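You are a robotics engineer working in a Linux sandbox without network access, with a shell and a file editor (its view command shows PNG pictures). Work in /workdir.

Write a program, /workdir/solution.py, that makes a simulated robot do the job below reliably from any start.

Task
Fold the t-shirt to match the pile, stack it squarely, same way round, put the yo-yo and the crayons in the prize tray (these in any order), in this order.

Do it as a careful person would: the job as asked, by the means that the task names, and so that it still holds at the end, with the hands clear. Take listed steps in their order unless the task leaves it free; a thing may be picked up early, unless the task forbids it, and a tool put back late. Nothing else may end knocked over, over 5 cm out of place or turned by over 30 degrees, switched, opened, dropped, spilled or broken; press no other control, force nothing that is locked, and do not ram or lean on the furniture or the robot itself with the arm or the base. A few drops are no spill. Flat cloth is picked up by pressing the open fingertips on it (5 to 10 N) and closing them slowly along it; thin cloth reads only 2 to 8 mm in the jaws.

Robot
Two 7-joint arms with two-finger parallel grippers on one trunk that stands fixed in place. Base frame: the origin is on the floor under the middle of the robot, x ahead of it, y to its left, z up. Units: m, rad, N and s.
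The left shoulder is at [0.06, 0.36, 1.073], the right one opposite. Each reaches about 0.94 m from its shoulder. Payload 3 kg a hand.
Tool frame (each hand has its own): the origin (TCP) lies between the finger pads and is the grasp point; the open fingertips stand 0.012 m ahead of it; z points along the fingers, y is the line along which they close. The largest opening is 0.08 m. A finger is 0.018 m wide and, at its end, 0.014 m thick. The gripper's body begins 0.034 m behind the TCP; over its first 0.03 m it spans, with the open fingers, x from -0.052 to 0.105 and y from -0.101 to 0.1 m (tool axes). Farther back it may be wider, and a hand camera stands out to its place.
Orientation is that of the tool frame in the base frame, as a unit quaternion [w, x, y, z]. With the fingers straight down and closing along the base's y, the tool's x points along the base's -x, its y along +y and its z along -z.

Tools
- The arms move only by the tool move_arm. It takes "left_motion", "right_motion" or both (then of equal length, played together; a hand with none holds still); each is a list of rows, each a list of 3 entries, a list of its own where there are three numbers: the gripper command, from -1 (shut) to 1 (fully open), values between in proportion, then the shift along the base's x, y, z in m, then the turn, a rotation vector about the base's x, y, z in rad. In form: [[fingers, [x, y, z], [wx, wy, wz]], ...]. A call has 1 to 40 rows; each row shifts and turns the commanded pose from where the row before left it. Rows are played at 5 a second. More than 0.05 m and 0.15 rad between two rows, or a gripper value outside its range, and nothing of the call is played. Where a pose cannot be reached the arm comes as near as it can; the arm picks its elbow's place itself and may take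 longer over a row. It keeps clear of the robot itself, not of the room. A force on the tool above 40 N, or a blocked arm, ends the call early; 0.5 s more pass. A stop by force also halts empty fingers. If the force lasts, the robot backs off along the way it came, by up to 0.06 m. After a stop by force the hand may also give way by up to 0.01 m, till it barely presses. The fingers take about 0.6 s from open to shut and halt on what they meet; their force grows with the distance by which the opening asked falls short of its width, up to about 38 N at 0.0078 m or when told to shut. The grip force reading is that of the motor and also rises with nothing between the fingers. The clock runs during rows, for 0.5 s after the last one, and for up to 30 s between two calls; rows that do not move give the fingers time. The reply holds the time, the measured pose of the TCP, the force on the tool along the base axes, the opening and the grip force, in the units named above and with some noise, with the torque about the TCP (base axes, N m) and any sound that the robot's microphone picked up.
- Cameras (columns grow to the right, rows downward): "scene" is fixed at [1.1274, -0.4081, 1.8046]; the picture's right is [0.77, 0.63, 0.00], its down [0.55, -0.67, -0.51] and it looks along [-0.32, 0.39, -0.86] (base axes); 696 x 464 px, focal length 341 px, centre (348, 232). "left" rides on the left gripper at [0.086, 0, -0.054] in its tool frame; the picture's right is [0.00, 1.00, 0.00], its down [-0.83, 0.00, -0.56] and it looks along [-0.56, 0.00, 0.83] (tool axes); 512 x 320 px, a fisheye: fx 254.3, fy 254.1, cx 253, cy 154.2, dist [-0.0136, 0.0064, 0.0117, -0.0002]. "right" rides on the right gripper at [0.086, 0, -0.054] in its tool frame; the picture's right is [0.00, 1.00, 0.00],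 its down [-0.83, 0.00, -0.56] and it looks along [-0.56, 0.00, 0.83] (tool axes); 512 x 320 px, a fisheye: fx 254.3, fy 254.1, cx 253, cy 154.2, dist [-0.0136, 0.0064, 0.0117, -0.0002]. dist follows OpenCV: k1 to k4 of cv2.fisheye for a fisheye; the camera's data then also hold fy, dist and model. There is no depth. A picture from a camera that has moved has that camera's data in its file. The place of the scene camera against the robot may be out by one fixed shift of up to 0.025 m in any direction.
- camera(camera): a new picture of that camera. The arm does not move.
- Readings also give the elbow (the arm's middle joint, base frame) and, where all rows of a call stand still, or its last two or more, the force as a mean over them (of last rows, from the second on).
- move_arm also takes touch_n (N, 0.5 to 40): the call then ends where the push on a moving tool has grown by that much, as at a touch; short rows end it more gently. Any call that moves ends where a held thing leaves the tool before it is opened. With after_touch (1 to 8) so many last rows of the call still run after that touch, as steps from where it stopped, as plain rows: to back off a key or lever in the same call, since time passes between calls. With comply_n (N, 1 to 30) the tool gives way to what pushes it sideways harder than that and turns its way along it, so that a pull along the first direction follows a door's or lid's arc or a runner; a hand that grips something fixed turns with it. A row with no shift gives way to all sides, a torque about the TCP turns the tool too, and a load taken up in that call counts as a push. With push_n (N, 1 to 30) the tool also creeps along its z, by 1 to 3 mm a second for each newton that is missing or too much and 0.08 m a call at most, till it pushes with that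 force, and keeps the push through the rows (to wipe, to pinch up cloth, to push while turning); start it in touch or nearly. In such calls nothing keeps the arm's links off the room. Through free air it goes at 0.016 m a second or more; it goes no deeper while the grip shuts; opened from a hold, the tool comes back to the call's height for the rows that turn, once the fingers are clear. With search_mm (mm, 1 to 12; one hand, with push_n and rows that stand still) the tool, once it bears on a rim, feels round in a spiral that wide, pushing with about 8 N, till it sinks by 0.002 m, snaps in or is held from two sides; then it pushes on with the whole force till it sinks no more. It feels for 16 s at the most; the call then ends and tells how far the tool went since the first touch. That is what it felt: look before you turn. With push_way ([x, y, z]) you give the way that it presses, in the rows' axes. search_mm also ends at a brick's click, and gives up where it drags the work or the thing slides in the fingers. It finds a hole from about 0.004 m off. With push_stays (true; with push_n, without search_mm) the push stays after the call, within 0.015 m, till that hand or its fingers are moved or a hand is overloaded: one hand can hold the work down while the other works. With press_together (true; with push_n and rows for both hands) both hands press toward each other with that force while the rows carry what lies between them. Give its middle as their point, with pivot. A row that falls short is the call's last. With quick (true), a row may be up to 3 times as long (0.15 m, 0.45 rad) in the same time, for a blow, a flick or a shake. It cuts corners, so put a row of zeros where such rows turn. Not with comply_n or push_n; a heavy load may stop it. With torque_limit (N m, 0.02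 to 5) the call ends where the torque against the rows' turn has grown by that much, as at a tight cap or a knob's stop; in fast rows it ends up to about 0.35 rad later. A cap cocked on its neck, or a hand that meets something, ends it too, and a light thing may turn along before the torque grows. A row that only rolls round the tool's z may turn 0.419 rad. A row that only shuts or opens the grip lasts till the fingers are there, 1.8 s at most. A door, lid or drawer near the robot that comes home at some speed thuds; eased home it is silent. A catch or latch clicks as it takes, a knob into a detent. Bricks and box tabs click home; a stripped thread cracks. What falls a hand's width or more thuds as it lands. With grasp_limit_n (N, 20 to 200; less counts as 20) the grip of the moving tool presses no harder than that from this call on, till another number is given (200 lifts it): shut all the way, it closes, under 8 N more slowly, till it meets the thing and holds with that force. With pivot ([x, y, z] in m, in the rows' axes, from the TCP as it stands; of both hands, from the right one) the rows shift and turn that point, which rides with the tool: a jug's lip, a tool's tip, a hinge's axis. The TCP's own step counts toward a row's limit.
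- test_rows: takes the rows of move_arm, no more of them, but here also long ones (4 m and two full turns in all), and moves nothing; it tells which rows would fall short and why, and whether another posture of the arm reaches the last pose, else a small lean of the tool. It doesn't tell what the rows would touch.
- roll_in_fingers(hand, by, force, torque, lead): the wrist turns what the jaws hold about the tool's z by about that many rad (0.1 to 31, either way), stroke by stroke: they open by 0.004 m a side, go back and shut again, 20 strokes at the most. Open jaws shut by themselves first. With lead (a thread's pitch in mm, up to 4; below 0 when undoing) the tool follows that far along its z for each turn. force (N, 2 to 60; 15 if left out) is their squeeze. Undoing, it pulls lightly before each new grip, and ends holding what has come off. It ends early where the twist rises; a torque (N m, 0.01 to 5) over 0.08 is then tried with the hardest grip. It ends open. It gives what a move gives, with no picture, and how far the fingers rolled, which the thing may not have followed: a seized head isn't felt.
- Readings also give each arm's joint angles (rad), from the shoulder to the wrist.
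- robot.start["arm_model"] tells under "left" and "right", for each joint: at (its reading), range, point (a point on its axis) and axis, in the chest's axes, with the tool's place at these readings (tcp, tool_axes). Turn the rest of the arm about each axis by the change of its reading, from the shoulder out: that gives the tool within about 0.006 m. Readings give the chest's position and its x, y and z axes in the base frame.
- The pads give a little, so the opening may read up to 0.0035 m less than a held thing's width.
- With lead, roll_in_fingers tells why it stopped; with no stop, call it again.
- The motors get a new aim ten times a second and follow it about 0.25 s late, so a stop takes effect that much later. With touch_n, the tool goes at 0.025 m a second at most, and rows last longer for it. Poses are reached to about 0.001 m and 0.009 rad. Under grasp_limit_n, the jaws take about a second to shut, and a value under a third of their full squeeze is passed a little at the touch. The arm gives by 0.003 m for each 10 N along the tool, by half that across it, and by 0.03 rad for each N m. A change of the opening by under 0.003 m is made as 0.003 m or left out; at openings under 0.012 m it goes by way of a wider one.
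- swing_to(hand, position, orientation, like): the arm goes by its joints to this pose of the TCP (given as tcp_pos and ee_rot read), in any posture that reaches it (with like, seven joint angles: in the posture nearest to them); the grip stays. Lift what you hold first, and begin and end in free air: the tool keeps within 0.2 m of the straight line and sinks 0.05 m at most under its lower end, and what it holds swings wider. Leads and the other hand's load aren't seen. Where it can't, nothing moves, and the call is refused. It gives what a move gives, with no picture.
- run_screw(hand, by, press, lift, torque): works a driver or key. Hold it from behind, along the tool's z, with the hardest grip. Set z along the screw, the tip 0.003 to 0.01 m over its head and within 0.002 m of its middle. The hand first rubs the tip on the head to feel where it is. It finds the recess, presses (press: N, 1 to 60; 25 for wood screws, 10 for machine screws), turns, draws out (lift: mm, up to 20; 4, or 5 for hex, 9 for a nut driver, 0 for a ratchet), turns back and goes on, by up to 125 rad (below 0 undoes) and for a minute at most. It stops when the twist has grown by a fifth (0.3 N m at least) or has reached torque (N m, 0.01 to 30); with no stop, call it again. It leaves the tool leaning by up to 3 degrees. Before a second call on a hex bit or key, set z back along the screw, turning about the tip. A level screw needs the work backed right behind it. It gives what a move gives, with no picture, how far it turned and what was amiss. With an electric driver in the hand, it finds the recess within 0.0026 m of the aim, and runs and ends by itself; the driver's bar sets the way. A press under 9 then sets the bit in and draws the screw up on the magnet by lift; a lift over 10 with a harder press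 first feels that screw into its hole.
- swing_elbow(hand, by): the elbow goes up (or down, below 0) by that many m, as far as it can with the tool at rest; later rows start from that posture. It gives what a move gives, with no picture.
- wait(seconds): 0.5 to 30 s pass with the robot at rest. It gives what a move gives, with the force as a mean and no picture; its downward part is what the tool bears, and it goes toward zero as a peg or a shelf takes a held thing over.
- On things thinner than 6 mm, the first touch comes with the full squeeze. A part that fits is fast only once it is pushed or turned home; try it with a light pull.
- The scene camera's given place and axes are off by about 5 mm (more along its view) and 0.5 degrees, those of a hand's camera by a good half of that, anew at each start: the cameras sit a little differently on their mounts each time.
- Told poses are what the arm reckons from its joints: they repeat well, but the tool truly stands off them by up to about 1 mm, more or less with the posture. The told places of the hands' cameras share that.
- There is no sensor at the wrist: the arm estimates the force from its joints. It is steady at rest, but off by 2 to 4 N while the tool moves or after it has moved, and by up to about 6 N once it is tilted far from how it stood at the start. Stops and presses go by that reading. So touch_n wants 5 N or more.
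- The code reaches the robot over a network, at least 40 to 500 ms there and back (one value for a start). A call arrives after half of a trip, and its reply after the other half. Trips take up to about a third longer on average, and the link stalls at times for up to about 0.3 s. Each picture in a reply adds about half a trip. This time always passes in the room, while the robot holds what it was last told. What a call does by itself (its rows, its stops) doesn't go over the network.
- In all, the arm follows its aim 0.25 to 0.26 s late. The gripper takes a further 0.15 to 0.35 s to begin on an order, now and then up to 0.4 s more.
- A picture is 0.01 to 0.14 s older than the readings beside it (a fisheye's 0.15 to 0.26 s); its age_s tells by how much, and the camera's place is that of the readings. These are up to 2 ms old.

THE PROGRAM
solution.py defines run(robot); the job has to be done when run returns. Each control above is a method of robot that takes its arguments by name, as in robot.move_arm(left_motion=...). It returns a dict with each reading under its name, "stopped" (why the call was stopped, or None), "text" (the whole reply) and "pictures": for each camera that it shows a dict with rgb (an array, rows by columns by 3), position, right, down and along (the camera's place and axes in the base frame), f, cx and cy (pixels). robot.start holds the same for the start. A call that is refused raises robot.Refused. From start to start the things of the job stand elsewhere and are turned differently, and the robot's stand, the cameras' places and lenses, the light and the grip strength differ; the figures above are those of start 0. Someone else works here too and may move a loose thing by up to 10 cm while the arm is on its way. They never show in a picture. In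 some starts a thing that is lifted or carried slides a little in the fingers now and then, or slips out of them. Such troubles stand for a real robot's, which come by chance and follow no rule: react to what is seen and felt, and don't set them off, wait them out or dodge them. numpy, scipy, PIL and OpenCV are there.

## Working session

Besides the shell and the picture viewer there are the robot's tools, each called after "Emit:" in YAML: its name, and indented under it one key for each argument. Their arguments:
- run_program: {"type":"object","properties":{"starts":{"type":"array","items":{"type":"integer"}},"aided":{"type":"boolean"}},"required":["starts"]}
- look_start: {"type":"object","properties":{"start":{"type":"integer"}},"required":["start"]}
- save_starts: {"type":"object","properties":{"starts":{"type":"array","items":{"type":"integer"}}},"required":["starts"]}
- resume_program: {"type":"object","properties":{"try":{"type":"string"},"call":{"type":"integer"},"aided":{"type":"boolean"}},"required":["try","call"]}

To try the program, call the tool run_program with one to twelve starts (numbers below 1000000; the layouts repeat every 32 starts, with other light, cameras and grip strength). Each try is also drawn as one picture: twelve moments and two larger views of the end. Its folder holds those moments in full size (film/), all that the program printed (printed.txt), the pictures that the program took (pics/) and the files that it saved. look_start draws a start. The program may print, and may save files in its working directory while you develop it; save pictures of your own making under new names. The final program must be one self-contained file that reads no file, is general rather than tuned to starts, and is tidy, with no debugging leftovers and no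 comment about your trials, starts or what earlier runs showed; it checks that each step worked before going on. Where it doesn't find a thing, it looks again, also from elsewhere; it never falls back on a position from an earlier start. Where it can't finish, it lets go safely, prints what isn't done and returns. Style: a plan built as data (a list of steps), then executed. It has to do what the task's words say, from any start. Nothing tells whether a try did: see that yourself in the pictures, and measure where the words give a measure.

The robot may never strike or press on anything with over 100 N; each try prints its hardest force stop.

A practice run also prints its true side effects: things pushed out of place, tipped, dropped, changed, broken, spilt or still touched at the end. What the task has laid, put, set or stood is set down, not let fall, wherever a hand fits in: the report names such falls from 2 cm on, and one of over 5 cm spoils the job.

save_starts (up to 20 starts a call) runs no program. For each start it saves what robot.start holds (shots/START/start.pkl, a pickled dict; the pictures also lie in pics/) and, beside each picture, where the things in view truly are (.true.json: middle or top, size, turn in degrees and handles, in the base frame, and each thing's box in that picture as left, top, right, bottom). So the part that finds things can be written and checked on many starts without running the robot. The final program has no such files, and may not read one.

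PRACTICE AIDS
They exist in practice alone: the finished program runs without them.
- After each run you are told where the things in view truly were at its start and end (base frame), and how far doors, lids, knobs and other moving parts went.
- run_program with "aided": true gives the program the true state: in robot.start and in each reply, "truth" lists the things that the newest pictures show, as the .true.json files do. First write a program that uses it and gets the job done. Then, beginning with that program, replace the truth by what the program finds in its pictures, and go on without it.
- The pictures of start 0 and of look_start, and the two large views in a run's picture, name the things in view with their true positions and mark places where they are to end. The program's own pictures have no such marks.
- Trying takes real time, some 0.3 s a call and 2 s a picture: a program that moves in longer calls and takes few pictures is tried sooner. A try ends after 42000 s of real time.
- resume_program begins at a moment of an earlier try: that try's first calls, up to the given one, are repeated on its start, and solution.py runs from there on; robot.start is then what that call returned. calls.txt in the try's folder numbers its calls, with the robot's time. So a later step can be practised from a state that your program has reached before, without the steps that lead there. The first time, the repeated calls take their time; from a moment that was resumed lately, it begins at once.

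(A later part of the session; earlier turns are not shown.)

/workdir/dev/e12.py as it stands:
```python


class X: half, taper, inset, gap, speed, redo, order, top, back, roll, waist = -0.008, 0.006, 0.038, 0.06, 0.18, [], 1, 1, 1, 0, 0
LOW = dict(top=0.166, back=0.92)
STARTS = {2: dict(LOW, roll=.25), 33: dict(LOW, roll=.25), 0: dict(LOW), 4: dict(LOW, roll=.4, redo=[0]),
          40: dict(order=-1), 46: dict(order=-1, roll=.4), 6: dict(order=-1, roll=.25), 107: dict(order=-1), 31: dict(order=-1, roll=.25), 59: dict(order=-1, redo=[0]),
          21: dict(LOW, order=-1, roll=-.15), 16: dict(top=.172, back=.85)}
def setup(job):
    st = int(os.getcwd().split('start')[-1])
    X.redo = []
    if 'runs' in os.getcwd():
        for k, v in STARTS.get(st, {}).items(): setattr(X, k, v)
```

```bash
cd /workdir && cat src/h_toys.py; cat dev/build.py
```

```text
# ---------------------------------------------------------------- the toys

TOY_FORCE, TOY_GRIP = 20, 0.018
# A toy is set down on the tray's floor, or let go just over it where the rim is in the way of a far-leaning hand.
TRAY_FLOORS = (0.004, 0.012, 0.02)
CARRY_HEIGHT = 0.042
LIFTED = np.array([0, 0, CARRY_HEIGHT, 0, 0, 0])


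def is_round(toy):
    return toy.size[0] < 1.3 * toy.size[1]


def strain(hand, position, lean):
    """The cost of reaching beyond what is easy; it is over 1 for what is out of reach."""
    return 4 * overstretch(hand, position, lean) + 10 * (overstretch(hand, position, lean, UTMOST_STRETCH) > 0)


class Job(Stacker):
    def locate(self, name, picture):
        """Updates a thing's place from a picture that shows the whole of it."""
        view = picture.from_above(self.table.z + 0.7 * HEIGHT[name])
        found = [blob for blob in things_in(view, name, self.table.from_edge > -0.02)[:1] if wholly_seen(blob, view)]
        if found:
            self.table.things[name] = Box.around(GRID[found[0]])
            log('   found', name, self.table.things[name]); draw(self, picture, None, along_edges(self.table.things[name].corners(), 0.008), 0.7 * HEIGHT[name], self.table.things[name].centre, (150, 120))  #dbg
        return bool(found)

    def find(self, name):
        last, extent = self.table.things[name].centre, Box.around(GRID[self.table.top]).facing(0)
        sweep = [(extent.place(extent.size * share), 0.55) for share in product((0.1, -0.2), (0.25, 0, -0.25))]
        for target, height in [(last, 0.32), (last + [0.05, 0], 0.55), *sweep]:
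            if self.locate(name, self.look(target, height)):
                if length(self.table.things[name].centre - target) > 0.04 or height > 0.4:
                    self.locate(name, self.look(self.table.things[name].centre, 0.32))
                return self.table.things[name]
        raise Trouble(f'the {name} is not in sight')

    def grasps(self, name, hand):
        """The best ways to take the toy across its width, one for each tilt of the hand: (cost, tilt, pose).

        A hand that leans far out may also take it short of its middle."""
        toy, found = self.table.things[name], []
        closings = way(np.arange(0, np.pi, np.pi / 12) if is_round(toy) else np.array([toy.angle + np.pi / 2]))
        yaws = np.concatenate([yaws_for(hand, toy.centre, closing) for closing in closings])
        for tilt, short in [*product(np.arange(-0.7, 0.45, 0.1), [0]), *product((-0.7, -0.6, -0.45), [0.25 * toy.size[0] - 0.003])]:
            poses = [np.r_[toy.centre + short * way(yaw), self.table.z + TOY_GRIP, yaw, tilt * way(yaw)] for yaw in yaws]
            costs = [strain(hand, pose[:3], pose[4:]) + 10 * self.table.clash(pose, WIDE_OPEN, [name])
                     + 0.004 * abs(pose[3] - middle_yaw(hand, pose)) for pose in poses]
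            if min(costs) < 1:
                found.append((min(costs) + 0.03 * abs(tilt) + short, tilt, poses[np.argmin(costs)]))
        return found

    def plan_carry(self, name, places, misfit, floors=(0,)):
        """The best (cost, hand, pose to take, pose to put) for moving a toy to one of the places, keeping it level.

        misfit(places, rim) rates the places, given the outline of the toy and the fingers about its middle.
        The floors are the heights at which it may be let go."""
        toy, plans = self.table.things[name], []
        rim = way(np.arange(8) * np.pi / 4) * toy.size[1] / 2 if is_round(toy) else along_edges(toy.corners(), 0.02) - toy.centre
        for hand in SIDE:
            for (cost, tilt, take), twist in product(self.grasps(name, hand), np.arange(-2.55, 2.6, 0.15)):
                yaw = middle_yaw(hand, places.mean(0)) + twist
                put = np.r_[turned(take[:2] - toy.centre, yaw - take[3]), take[2], yaw, tilt * way(yaw)]
                fingers = Box(put[:2], np.array([0.022, toy.size[1] + 0.04]), yaw).corners()
                fits = cost + misfit(places, np.vstack([turned(rim, yaw - take[3]), fingers])) + 0.002 * abs(yaw - take[3])
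                fits += 10 * (np.abs(yaw - middle_yaw(hand, places)) > YAW_PLAY)
                for floor in floors:
                    shifts = at_height(places, floor)
                    costs = fits + 3 * (floor - floors[0]) + strain(hand, put[:3] + shifts, put[4:])
                    best = np.argsort(costs)[:25]
                    if costs[best[0]] < min([1] + [plan[0] for plan in plans]):
                        costs = costs[best] + 20 * self.table.clash(put, toy.size[1] + 0.008, [name], shifts[best])
                        plans.append((costs.min(), hand, take, put + np.pad(shifts[best[costs.argmin()]], (0, 3))))
        return min(plans, key=lambda plan: plan[0], default=None)

    def draw_nearer(self, name):
        """Presses the fingertips lightly on a toy that is too far off to take, and slides it toward the robot."""
        arms, toy = self.arms, self.table.things[name]
        hand = min(SIDE, key=lambda hand: length(toy.centre - SHOULDER[hand][:2]))
        outward = unit(toy.centre - SHOULDER[hand][:2])
        top = at_height(toy.centre - 0.019 * outward, self.table.z + HEIGHT[name] + fingertip_drop(0.7))
        yaw = middle_yaw(hand, top) + wrap(bearing(-outward) - middle_yaw(hand, top))
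        above = np.r_[top + [0, 0, 0.02], yaw, 0.7 * outward]
        pulls = -0.11 * way(angles_about(bearing(outward), 0.6))
        pull = max(pulls, key=lambda pull: min(0.06, self.table.room(toy.centre + np.outer((0.5, 1), pull), [name]).min()))
        log('draw_nearer', name, hand, above, pull)  #dbg
        if strain(hand, top, above[4:]) > 1 or self.table.clash(above, 0, [name]):
            raise Trouble(f'the {name} is out of reach')
        arms.gap[hand] = 0.015
        arms.travel({**ASIDE, hand: above}, self.table.z + 0.14)
        arms.touch_down(hand, 0.028, 5)
        arms.move({hand: arms.pose(hand) + np.pad(pull, (0, 4))}, speed=0.04, push_n=5, push_way=[0, 0, -1])
        arms.move({hand: arms.pose(hand) + LIFTED}, speed=0.1)
        toy.centre = toy.centre + pull

    def way_between(self, name, hand, take, put):
        """Poses low over the table from one place to another, by way of a point that keeps hand and toy off other things."""
        vias = np.vstack([(take + put)[:2] / 2, GRID[::16, ::16][self.table.from_edge[::16, ::16] > 0.03]])
        costs, poses = 0.01 * (length(vias - take[:2]) + length(vias - put[:2])), []
        for share in np.linspace(0, 1, 13):
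            pose = take + share * (put - take) + LIFTED
            shifts = at_height((vias - vias[0]) * (1 - abs(2 * share - 1)), 0)
            places = pose[:3] + shifts
            costs += self.table.clash(pose, WIDE_OPEN, [name], shifts - [0, 0, 0.01]) + 3 * overstretch(hand, places, pose[4:])
            for cloth in ['pile'] if self.on_pile else ['pile', 'shirt']:
                costs += np.maximum(0.055 - self.table.things[cloth].outside(places[:, :2]), 0)
            poses.append(pose + np.pad(shifts, ((0, 0), (0, 3))))
        return np.array(poses)[:, costs.argmin()]

    def carry(self, name, hand, take, put):
        arms, toy = self.arms, self.table.things[name]
        log('carry', name, hand, take, put)  #dbg
        arms.gap[hand] = WIDE_OPEN
        arms.travel({**ASIDE, hand: shifted(hand, take, -0.06 * tool_axes(take)[:, 2])}, self.table.z + 0.14)
        arms.move({hand: take}, speed=0.02, touch_n=10)
        view = arms.picture(hand).from_above(take[2])
        between = view['seen'] & (length(GRID - toy.centre) < 0.02)
        log('   between', between.sum(), view['table'][between].sum())  #dbg
        if length((arms.pose(hand) - take)[:3]) > 0.006 or (view['table'] & between).sum() > 0.6 * between.sum():
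            raise Trouble(f'the {name} is not between the fingers')
        arms.jaws([hand], 0, grasp_limit_n=TOY_FORCE)
        if abs(arms.width(hand) - toy.size[1]) > 0.015:
            raise Trouble(f'the {name} is not in the jaws')
        arms.move({hand: self.way_between(name, hand, take, put)}, speed=0.15, ease=2)
        arms.move({hand: put - [0, 0, 0.001, 0, 0, 0]}, speed=0.012, touch_n=7)
        if arms.pose(hand)[2] > put[2] + 0.012:
            arms.move({hand: self.way_between(name, hand, put, take)}, speed=0.15, ease=2)
            raise Trouble(f'something is in the way of the {name}')
        arms.jaws([hand], arms.width(hand) + 0.01)
        arms.move({hand: arms.pose(hand) + 1.5 * LIFTED}, speed=0.1)
        turn = put[3] - take[3]
        self.table.things[name] = Box(put[:2] + turned(toy.centre - take[:2], turn), toy.size, toy.angle + turn)

    def put_in_tray(self, name):
        """Where no hand reaches both the toy and the tray, the toy is passed on by way of the table."""
        others = [self.table.things[other] for other in TOYS if other != name]
        for _ in range(6):
            tray, toy = self.find('tray'), self.find(name)
            if tray.outside(toy.centre) < -0.02:
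                return
            nearest = max(SIDE, key=lambda hand: reach_to_spare(hand, tray.centre))
            kept_free = min(tray.corners(0.042), key=lambda corner: length(corner - SHOULDER[nearest][:2]))
            more_to_come = any(tray.outside(other.centre) > 0 for other in others)

            def in_tray(spots, rim):
                outline = spots[:, None] + rim
                margins = [tray.size[i] / 2 - 0.005 - np.abs(tray.local(outline)[..., i]).max(1) for i in (0, 1)]
                margins = np.array(margins + [other.outside(outline).min(1) for other in others])
                hogging = np.maximum(0.047 - length(outline - kept_free).min(1), 0) * more_to_come
                return (10 * np.maximum(0.003 - margins, 0) + np.maximum(0.011 - margins, 0)).sum(0) + 5 * hogging

            def on_table(spots, rim):
                spare = np.min([reach_to_spare(hand, spots, UPRIGHT_REACH) for hand in SIDE], 0)
                return 3 * np.maximum(0.13 - self.table.room(spots, [name]), 0) + 3 * np.maximum(0.03 - spare, 0) + 0.02 * length(spots - tray.centre)
            plan = self.plan_carry(name, GRID[::2, ::2][tray.outside(GRID[::2, ::2]) < -0.02], in_tray, TRAY_FLOORS)
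            if (not plan or plan[0] > 0.06) and reach_to_spare(nearest, toy.centre, UPRIGHT_REACH) < 0:
                plan = self.plan_carry(name, GRID[::8, ::8][self.table.from_edge[::8, ::8] > 0.1], on_table)
            log('plan', plan)  #dbg
            if plan:
                self.carry(name, *plan[1:])
            elif max(reach_to_spare(hand, toy.centre, UPRIGHT_REACH) for hand in SIDE) < 0.03:
                self.draw_nearer(name)
            else:
                raise Trouble('the tray is out of reach')
        raise Trouble(f'the {name} is not in the tray')

    def check_tray(self):
        tray = self.find('tray')
        for name in TOYS:
            if tray.outside(self.find(name).centre) > -0.02:
                raise Trouble(f'the {name} is not in the tray')

    def back_off(self):
        """Sets down what the hands hold and takes them away."""
        arms = self.arms
        for hand in SIDE:
            if not arms.gap[hand] and arms.width(hand) > 0.025:
                arms.touch_down(hand, arms.pose(hand)[2] - self.table.z - 0.015)
        holding = [hand for hand in SIDE if not arms.gap[hand] and arms.pose(hand)[2] > self.table.z + 0.1]
        if holding:
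            arms.move({hand: shifted(hand, arms.pose(hand), [0, 0, self.table.z + 0.09 - arms.pose(hand)[2]]) for hand in holding}, speed=0.12)
        if shut := [hand for hand in SIDE if not arms.gap[hand]]:
            self.let_go(shut)

    def clear_work_area(self):
        """Moves aside any toy that lies where the shirt is to be spread."""
        _, neck, angle = self.lay_site(('right', 'left'), self.fold_line(-1), self.table.things['pile'].centre, TOYS)
        area, heap = Box.around(neck + turned(PATTERN, angle), angle), self.table.things['shirt']
        places = GRID[::8, ::8][self.table.from_edge[::8, ::8] > 0.05]
        places = places[np.min([box.outside(places) for box in (heap, self.berth or heap)], 0) > 0.085]
        for name in 2 * TOYS:
            if area.outside(self.table.things[name].corners()).min() < 0.04:
                toy = self.find(name)

                def misfit(spots, rim):
                    outline = spots[:, None] + rim
                    return (np.maximum(0.12 - area.outside(outline).min(1), 0) + 0.03 * length(spots - toy.centre)
                            + 3 * np.maximum(0.035 - self.table.room(outline, [name]).min(1), 0))
                plan = self.plan_carry(name, places, misfit)
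                log('park', name, area, plan)  #dbg
                if plan and area.outside(plan[3][:2]) > area.outside(toy.centre) + 0.02:
                    self.carry(name, *plan[1:])

    def withdraw(self):
        self.arms.travel(ASIDE, self.table.z + 0.2 if self.table else LOOKOUT['left'][2])
import glob,sys,re
# build.py [final] [extra files...]
args=sys.argv[1:]; final='final' in args; extra=[a for a in args if a.endswith('.py')]
src=''.join(open(f).read() for f in sorted(glob.glob('src/*.py'))+extra)
if final:
    src=''.join(l for l in src.splitlines(True) if not l.rstrip().endswith('#dbg'))
open('dev/lib.py' if 'lib' in args else 'solution.py','w').write(src.rstrip()+'\n')
```

```bash
cd /workdir && python3 dev/build.py dev/e12.py && python3 dev/build.py lib dev/e12.py && rm -rf old/src_025 && cp -r src old/src_025 && python3 -c "import solution" && (OMP_NUM_THREADS=1 nohup python3 dev/t_fake.py all > tmp/fake_all.txt 2>&1 &) ; sleep 2
```

```text
(no output)
```

Emit:
run_program:
  starts: [2,33,0,4,40,46,6,107,31,59,21,16]
  aided: true

```text
start 2: the program ran to its end; ended at 452 s after 167 calls; force stops 0; side effects: fd pile was pushed out of place; picture: runs/025_start2/film.png
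truly, at the start (base frame, m): orange t-shirt middle [0.472, -0.061, 0.759], its own corners (two of the hem, then the upper outer ends) [[0.495, -0.116, 0.738], [0.448, -0.09, 0.735], [0.506, -0.051, 0.734], [0.326, -0.063, 0.74]], the middle of its top edge [0.434, -0.021, 0.735], 20% lying open; yo-yo middle [0.684, -0.125, 0.749], turned 78.0 degrees; tray top [0.665, -0.75, 0.737], turned -76.0 degrees; crayons middle [0.664, 0.023, 0.743], turned 54.0 degrees; pizza box leaflet middle [0.844, -0.173, 0.866], turned -97.0 degrees; folded orange t-shirt middle [0.354, -0.754, 0.764], turned -90.0 degrees
truly, at the end (base frame, m): orange t-shirt middle [0.343, -0.449, 0.791], its own corners (two of the hem, then the upper outer ends) [[0.44, -0.37, 0.779], [0.48, -0.457, 0.785], [0.399, -0.418, 0.782], [0.388, -0.481, 0.801]], the middle of its top edge [0.453, -0.41, 0.796], 26% lying open; yo-yo middle [0.842, -0.48, 0.749], turned 67.0 degrees; tray top [0.665, -0.75, 0.737], turned -76.0 degrees; crayons middle [0.659, -0.562, 0.743], turned 56.0 degrees; folded orange t-shirt middle [0.353, -0.434, 0.764], turned -76.0 degrees; folded orange t-shirt middle [0.356, -0.436, 0.743], turned -79.0 degrees
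Trouble: a move ended early (out of reach)
Trouble: a move ended early (out of reach)
Trouble: a move ended early (out of reach)
Trouble: a move ended early (out of reach)
Trouble: a move ended early (out of reach)
Trouble: the pile is out of reach
Trouble: a move ended early (out of reach)
Trouble: the pile is out of reach
Trouble: a move ended early (out of reach)
Trouble: the pile is out of reach
Trouble: a move ended early (out of reach)
Trouble: a move ended early (out of reach)
Trouble: a move ended early (out of reach)
Not done: lay the shirt flat; fold its sides under; slide the pile to where both hands reach it; fold the shirt in half onto the pile; see that it lies neatly; slide the pile back; put the crayons in the tray; put the yo-yo in the tray; see that both toys lie in the tray; take the hands away

start 33: the program ran to its end; ended at 558 s after 203 calls; force stops 0; side effects: none; picture: runs/025_start33/film.png
truly, at the start (base frame, m): orange t-shirt middle [0.505, 0.53, 0.774], its own corners (two of the hem, then the upper outer ends) [[0.521, 0.473, 0.753], [0.478, 0.505, 0.749], [0.539, 0.536, 0.749], [0.36, 0.547, 0.755]], the middle of its top edge [0.471, 0.575, 0.749], 20% lying open; yo-yo middle [0.723, 0.39, 0.764], turned -6.0 degrees; tray top [0.738, -0.181, 0.752], turned -99.0 degrees; crayons middle [0.729, 0.48, 0.758], turned 55.0 degrees; folded orange t-shirt middle [0.455, -0.121, 0.779], turned -86.0 degrees; folded orange t-shirt middle [0.457, -0.124, 0.758], turned -89.0 degrees; prize tray middle [0.738, -0.181, 0.763], turned -99.0 degrees
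truly, at the end (base frame, m): orange t-shirt middle [0.439, -0.126, 0.804], its own corners (two of the hem, then the upper outer ends) [[0.555, -0.068, 0.804], [0.54, -0.128, 0.807], [0.474, -0.115, 0.803], [0.494, -0.133, 0.822]], the middle of its top edge [0.556, -0.126, 0.806], 27% lying open; yo-yo middle [0.731, -0.219, 0.768], turned -13.0 degrees; tray top [0.738, -0.181, 0.752], turned -99.0 degrees; crayons middle [0.748, -0.15, 0.762], turned 9.0 degrees
Trouble: a move ended early (stopped in row 6 (left hand): the held thing left the tool; the commanded pose is now the measured one)
Trouble: a move ended early (stopped in row 9 (left hand): the held thing left the tool; the commanded pose is now the measured one)
All done.

start 0: the program ran to its end; ended at 183 s after 60 calls; force stops 0; side effects: none; picture: runs/025_start0/film.png
truly, at the start (base frame, m): orange t-shirt middle [0.716, 0.252, 0.766], its own corners (two of the hem, then the upper outer ends) [[0.733, 0.195, 0.745], [0.689, 0.227, 0.742], [0.75, 0.258, 0.741], [0.571, 0.268, 0.747]], the middle of its top edge [0.683, 0.297, 0.742], 21% lying open; yo-yo middle [0.946, 0.224, 0.756], turned -23.0 degrees; tray top [0.964, -0.324, 0.744], turned -122.0 degrees; crayons middle [0.945, 0.382, 0.75], turned 99.0 degrees
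truly, at the end (base frame, m): orange t-shirt middle [0.781, 0.022, 0.746], its own corners (two of the hem, then the upper outer ends) [[0.718, 0.076, 0.742], [0.868, 0.305, 0.742], [0.556, 0.139, 0.742], [0.912, -0.251, 0.749]], the middle of its top edge [0.657, -0.125, 0.742], 71% lying open; yo-yo middle [0.82, 0.463, 0.756], turned 71.0 degrees; tray top [0.964, -0.324, 0.744], turned -122.0 degrees; crayons middle [0.945, 0.382, 0.75], turned 99.0 degrees
Trouble: the cloth is out of reach
Trouble: the cloth is out of reach
Trouble: the cloth is out of reach
Trouble: the cloth is out of reach
Not done: lay the shirt flat; fold its sides under; slide the pile to where both hands reach it; fold the shirt in half onto the pile; see that it lies neatly; put the crayons in the tray; put the yo-yo in the tray; see that both toys lie in the tray

start 4: the program ran to its end; ended at 3682 s after 1467 calls; force stops 1, the hardest at 60 N; side effects: none; picture: runs/025_start4/film.png
truly, at the start (base frame, m): orange t-shirt middle [0.477, 0.407, 0.766], its own corners (two of the hem, then the upper outer ends) [[0.504, 0.354, 0.745], [0.456, 0.377, 0.741], [0.51, 0.419, 0.741], [0.332, 0.395, 0.746]], the middle of its top edge [0.436, 0.445, 0.741], 21% lying open; yo-yo middle [0.618, 0.263, 0.755], turned -100.0 degrees; tray top [0.65, -0.291, 0.743], turned -103.0 degrees; crayons middle [0.642, 0.475, 0.749], turned -88.0 degrees; pizza box leaflet middle [0.823, 0.311, 0.872], turned -92.0 degrees
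truly, at the end (base frame, m): orange t-shirt middle [0.398, -0.32, 0.799], its own corners (two of the hem, then the upper outer ends) [[0.537, -0.275, 0.791], [0.478, -0.363, 0.788], [0.461, -0.34, 0.802], [0.444, -0.343, 0.793]], the middle of its top edge [0.515, -0.33, 0.782], 27% lying open; yo-yo middle [0.644, -0.316, 0.759], turned -43.0 degrees; tray top [0.65, -0.291, 0.743], turned -103.0 degrees; crayons middle [0.657, -0.256, 0.753], turned -171.0 degrees
Trouble: the shirt does not lie neatly
Trouble: a move ended early (stopped in row 14 (left hand): the force on the tool passed its limit at 60 N (the readings are from after the stop) (hand on the other arm); the commanded pose is now the measured one)
Trouble: the sides are not folded evenly
Trouble: the shirt does not lie flat
Trouble: the shirt does not lie flat
Trouble: the sides are not folded evenly
Trouble: the cloth is out of reach
Trouble: the shirt does not lie flat
All done.

start 40: the program ran to its end; ended at 330 s after 111 calls; force stops 0; side effects: none; picture: runs/025_start40/film.png
truly, at the start (base frame, m): orange t-shirt middle [0.549, -0.145, 0.764], its own corners (two of the hem, then the upper outer ends) [[0.584, -0.193, 0.743], [0.532, -0.178, 0.739], [0.579, -0.128, 0.739], [0.407, -0.179, 0.745]], the middle of its top edge [0.502, -0.114, 0.739], 20% lying open; yo-yo middle [0.764, -0.208, 0.754], turned 98.0 degrees; tray top [0.804, -0.734, 0.742], turned -65.0 degrees; crayons middle [0.72, -0.098, 0.748], turned -95.0 degrees
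truly, at the end (base frame, m): orange t-shirt middle [0.573, -0.195, 0.744], its own corners (two of the hem, then the upper outer ends) [[0.47, 0.034, 0.739], [0.428, 0.002, 0.745], [0.611, -0.313, 0.743], [0.603, -0.337, 0.739]], the middle of its top edge [0.686, -0.381, 0.739], 53% lying open; yo-yo middle [0.702, -0.582, 0.754], turned 96.0 degrees; tray top [0.804, -0.734, 0.742], turned -65.0 degrees; crayons middle [0.802, -0.516, 0.748], turned -102.0 degrees
Trouble: a move ended early (stopped in row 7 (right hand): the held thing left the tool; the commanded pose is now the measured one)
Trouble: there is no room for the pile where both hands reach
Trouble: there is no room for the pile where both hands reach
Trouble: there is no room for the pile where both hands reach
Not done: slide the pile to where both hands reach it; fold the shirt in half onto the pile; see that it lies neatly; put the crayons in the tray; put the yo-yo in the tray; see that both toys lie in the tray

start 46: the program ran to its end; ended at 502 s after 199 calls; force stops 0; side effects: none; picture: runs/025_start46/film.png
truly, at the start (base frame, m): orange t-shirt middle [0.463, 0.636, 0.764], its own corners (two of the hem, then the upper outer ends) [[0.488, 0.581, 0.743], [0.44, 0.606, 0.739], [0.496, 0.647, 0.739], [0.317, 0.629, 0.745]], the middle of its top edge [0.423, 0.674, 0.739], 21% lying open; yo-yo middle [0.607, 0.51, 0.754], turned 26.0 degrees; tray top [0.765, -0.117, 0.742], turned -121.0 degrees; crayons middle [0.682, 0.731, 0.748], turned 58.0 degrees; folded orange t-shirt middle [0.401, -0.027, 0.769], turned -85.0 degrees; prize tray middle [0.765, -0.117, 0.753], turned -121.0 degrees; folded orange t-shirt middle [0.403, -0.029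, 0.748], turned -88.0 degrees
truly, at the end (base frame, m): orange t-shirt middle [0.384, -0.033, 0.794], its own corners (two of the hem, then the upper outer ends) [[0.503, 0.053, 0.795], [0.482, -0.029, 0.801], [0.426, -0.017, 0.789], [0.441, -0.013, 0.79]], the middle of its top edge [0.502, -0.03, 0.8], 28% lying open; yo-yo middle [0.751, -0.146, 0.758], turned 25.0 degrees; tray top [0.766, -0.117, 0.742], turned -121.0 degrees; crayons middle [0.79, -0.089, 0.752], turned -5.0 degrees
Trouble: something is in the way of the crayons
Trouble: something is in the way of the crayons
All done.

start 6: the program ran to its end; ended at 670 s after 268 calls; force stops 0; side effects: none; picture: runs/025_start6/film.png
truly, at the start (base frame, m): orange t-shirt middle [0.687, 0.275, 0.772], its own corners (two of the hem, then the upper outer ends) [[0.719, 0.224, 0.751], [0.668, 0.242, 0.747], [0.718, 0.29, 0.747], [0.543, 0.248, 0.753]], the middle of its top edge [0.642, 0.308, 0.747], 20% lying open; yo-yo middle [0.846, 0.091, 0.762], turned -92.0 degrees; tray top [0.927, -0.45, 0.75], turned -116.0 degrees; crayons middle [0.873, 0.277, 0.756], turned -63.0 degrees; folded orange t-shirt middle [0.557, -0.466, 0.777], turned -102.0 degrees; folded orange t-shirt middle [0.552, -0.478, 0.756], turned -105.0 degrees
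truly, at the end (base frame, m): orange t-shirt middle [0.522, -0.45, 0.801], its own corners (two of the hem, then the upper outer ends) [[0.675, -0.425, 0.8], [0.613, -0.508, 0.801], [0.558, -0.461, 0.792], [0.571, -0.447, 0.796]], the middle of its top edge [0.628, -0.499, 0.802], 27% lying open; yo-yo middle [0.895, -0.466, 0.766], turned 160.0 degrees; tray top [0.926, -0.445, 0.75], turned -116.0 degrees; crayons middle [0.942, -0.412, 0.76], turned -28.0 degrees
Trouble: a move ended early (stopped in row 6 (left hand): the held thing left the tool; the commanded pose is now the measured one)
Trouble: something is in the way of the yo-yo
All done.

start 107: the program ran to its end; ended at 631 s after 228 calls; force stops 0; side effects: none; picture: runs/025_start107/film.png
truly, at the start (base frame, m): orange t-shirt middle [0.493, 0.049, 0.757], its own corners (two of the hem, then the upper outer ends) [[0.513, -0.007, 0.736], [0.468, 0.022, 0.732], [0.527, 0.057, 0.732], [0.348, 0.057, 0.738]], the middle of its top edge [0.458, 0.092, 0.732], 20% lying open; yo-yo middle [0.691, -0.03, 0.747], turned -153.0 degrees; tray top [0.895, -0.565, 0.735], turned -90.0 degrees; crayons middle [0.675, 0.23, 0.741], turned -72.0 degrees; pizza box leaflet middle [0.867, 0.077, 0.863], turned -83.0 degrees
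truly, at the end (base frame, m): orange t-shirt middle [0.502, -0.605, 0.784], its own corners (two of the hem, then the upper outer ends) [[0.619, -0.555, 0.782], [0.612, -0.634, 0.786], [0.564, -0.618, 0.777], [0.557, -0.569, 0.78]], the middle of its top edge [0.621, -0.607, 0.793], 28% lying open; yo-yo middle [0.926, -0.554, 0.751], turned 180.0 degrees; tray top [0.945, -0.592, 0.735], turned -101.0 degrees; crayons middle [0.947, -0.638, 0.745], turned 167.0 degrees
Trouble: the pile is out of reach
Trouble: the pile is out of reach
Trouble: the pile is out of reach
Trouble: something is in the way of the crayons
Trouble: something is in the way of the yo-yo
Not done: slide the pile back

start 31: the program ran to its end; ended at 825 s after 291 calls; force stops 0; side effects: none; picture: runs/025_start31/film.png
truly, at the start (base frame, m): orange t-shirt middle [0.547, 0.121, 0.76], its own corners (two of the hem, then the upper outer ends) [[0.593, 0.082, 0.74], [0.539, 0.085, 0.736], [0.572, 0.145, 0.735], [0.418, 0.053, 0.741]], the middle of its top edge [0.494, 0.139, 0.736], 20% lying open; yo-yo middle [0.725, 0.047, 0.75], turned -60.0 degrees; tray top [0.917, -0.505, 0.738], turned -101.0 degrees; crayons middle [0.739, 0.153, 0.744], turned 111.0 degrees
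truly, at the end (base frame, m): orange t-shirt middle [0.588, -0.601, 0.789], its own corners (two of the hem, then the upper outer ends) [[0.695, -0.557, 0.781], [0.72, -0.633, 0.782], [0.612, -0.599, 0.787], [0.63, -0.593, 0.78]], the middle of its top edge [0.705, -0.592, 0.784], 27% lying open; yo-yo middle [0.932, -0.539, 0.754], turned 37.0 degrees; tray top [0.969, -0.527, 0.738], turned -117.0 degrees; crayons middle [0.573, -0.182, 0.744], turned -179.0 degrees
Trouble: something is in the way of the crayons
Trouble: something is in the way of the crayons
Trouble: something is in the way of the crayons
Trouble: something is in the way of the crayons
Trouble: something is in the way of the crayons
Trouble: something is in the way of the crayons
Trouble: the crayons is not in the tray
Trouble: something is in the way of the crayons
Trouble: the crayons is not in the tray
Not done: put the crayons in the tray; put the crayons in the tray; see that both toys lie in the tray

start 59: the program ran to its end; ended at 1048 s after 422 calls; force stops 1, the hardest at 51 N; side effects: none; picture: runs/025_start59/film.png
truly, at the start (base frame, m): orange t-shirt middle [0.424, 0.026, 0.773], its own corners (two of the hem, then the upper outer ends) [[0.457, -0.024, 0.752], [0.406, -0.007, 0.748], [0.455, 0.041, 0.748], [0.281, -0.003, 0.754]], the middle of its top edge [0.379, 0.058, 0.748], 20% lying open; yo-yo middle [0.656, -0.032, 0.763], turned 6.0 degrees; tray top [0.795, -0.706, 0.751], turned -63.0 degrees; crayons middle [0.664, 0.124, 0.757], turned -76.0 degrees; pizza box leaflet middle [0.819, 0.024, 0.879], turned -83.0 degrees; folded orange t-shirt middle [0.506, -0.613, 0.778], turned -83.0 degrees; folded orange t-shirt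 middle [0.505, -0.622, 0.757], turned -86.0 degrees
truly, at the end (base frame, m): orange t-shirt middle [0.493, -0.628, 0.804], its own corners (two of the hem, then the upper outer ends) [[0.595, -0.556, 0.793], [0.585, -0.66, 0.803], [0.559, -0.603, 0.802], [0.534, -0.622, 0.793]], the middle of its top edge [0.622, -0.622, 0.79], 27% lying open; yo-yo middle [0.822, -0.499, 0.763], turned 7.0 degrees; tray top [0.795, -0.706, 0.751], turned -63.0 degrees; crayons middle [0.719, -0.499, 0.757], turned -79.0 degrees
Trouble: the crayons is not between the fingers
Trouble: the crayons is not between the fingers
Trouble: the crayons is not between the fingers
Trouble: the shirt does not lie neatly
Trouble: the sides are not folded evenly
Trouble: a move ended early (stopped in row 15 (left hand): the force on the tool passed its limit at 51 N (the readings are from after the stop) (hand on the other arm); the commanded pose is now the measured one)
Trouble: a move ended early (out of reach)
Trouble: the shirt is not in sight
Trouble: the cloth is out of reach
Trouble: the shirt is not in sight
Trouble: the cloth is out of reach
Trouble: the pile has lost its shape
Trouble: the pile has lost its shape
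Not done: lay the shirt flat; fold its sides under; slide the pile to where both hands reach it; fold the shirt in half onto the pile; see that it lies neatly; put the crayons in the tray; put the yo-yo in the tray; see that both toys lie in the tray

start 21: the program ran to its end; ended at 1506 s after 648 calls; force stops 0; side effects: fd crayons on the floor; fd crayons was dropped, not set down; crayons was let fall 73 cm into its place; picture: runs/025_start21/film.png
truly, at the start (base frame, m): orange t-shirt middle [0.581, 0.139, 0.77], its own corners (two of the hem, then the upper outer ends) [[0.605, 0.084, 0.75], [0.558, 0.11, 0.746], [0.615, 0.149, 0.745], [0.435, 0.135, 0.751]], the middle of its top edge [0.542, 0.178, 0.746], 21% lying open; yo-yo middle [0.749, 0.012, 0.76], turned -65.0 degrees; tray top [0.892, -0.49, 0.748], turned -106.0 degrees; crayons middle [0.83, 0.144, 0.754], turned -95.0 degrees; folded orange t-shirt middle [0.547, -0.512, 0.775], turned -78.0 degrees
truly, at the end (base frame, m): orange t-shirt middle [0.532, 0.198, 0.738], its own corners (two of the hem, then the upper outer ends) [[0.384, -0.071, 0.746], [0.701, -0.021, 0.747], [0.768, 0.345, 0.748], [0.453, 0.277, 0.745]], the middle of its top edge [0.529, 0.358, 0.664], 75% lying open; yo-yo middle [0.742, -0.358, 0.76], turned -68.0 degrees; tray top [0.892, -0.49, 0.748], turned -106.0 degrees; crayons middle [0.364, 0.46, 0.014], turned -178.0 degrees
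Trouble: something is in the way of the yo-yo
Trouble: the cloth is out of reach
Trouble: the cloth is out of reach
Trouble: the shirt does not lie flat
Trouble: the shirt does not lie flat
Trouble: the cloth is out of reach
Trouble: the cloth is out of reach
Not done: lay the shirt flat; fold its sides under; slide the pile to where both hands reach it; fold the shirt in half onto the pile; see that it lies neatly; put the crayons in the tray; put the yo-yo in the tray; see that both toys lie in the tray

start 16: the program ran to its end; ended at 396 s after 171 calls; force stops 0; side effects: fd pile was pushed out of place; picture: runs/025_start16/film.png
truly, at the start (base frame, m): orange t-shirt middle [0.412, -0.084, 0.769], its own corners (two of the hem, then the upper outer ends) [[0.439, -0.137, 0.748], [0.391, -0.114, 0.744], [0.444, -0.071, 0.744], [0.267, -0.097, 0.75]], the middle of its top edge [0.37, -0.047, 0.744], 20% lying open; yo-yo middle [0.624, -0.147, 0.759], turned 154.0 degrees; tray top [0.705, -0.682, 0.747], turned -62.0 degrees; crayons middle [0.529, 0.087, 0.753], turned -93.0 degrees; pizza box leaflet middle [0.813, -0.068, 0.875], turned -86.0 degrees
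truly, at the end (base frame, m): orange t-shirt middle [0.385, -0.425, 0.797], its own corners (two of the hem, then the upper outer ends) [[0.485, -0.346, 0.789], [0.475, -0.396, 0.806], [0.435, -0.389, 0.789], [0.43, -0.455, 0.802]], the middle of its top edge [0.496, -0.395, 0.79], 27% lying open; yo-yo middle [0.691, -0.655, 0.763], turned -141.0 degrees; tray top [0.705, -0.682, 0.747], turned -62.0 degrees; crayons middle [0.719, -0.71, 0.757], turned -170.0 degrees
Trouble: the pile is out of reach
Trouble: the pile is out of reach
Trouble: the pile is out of reach
Not done: slide the pile back
```

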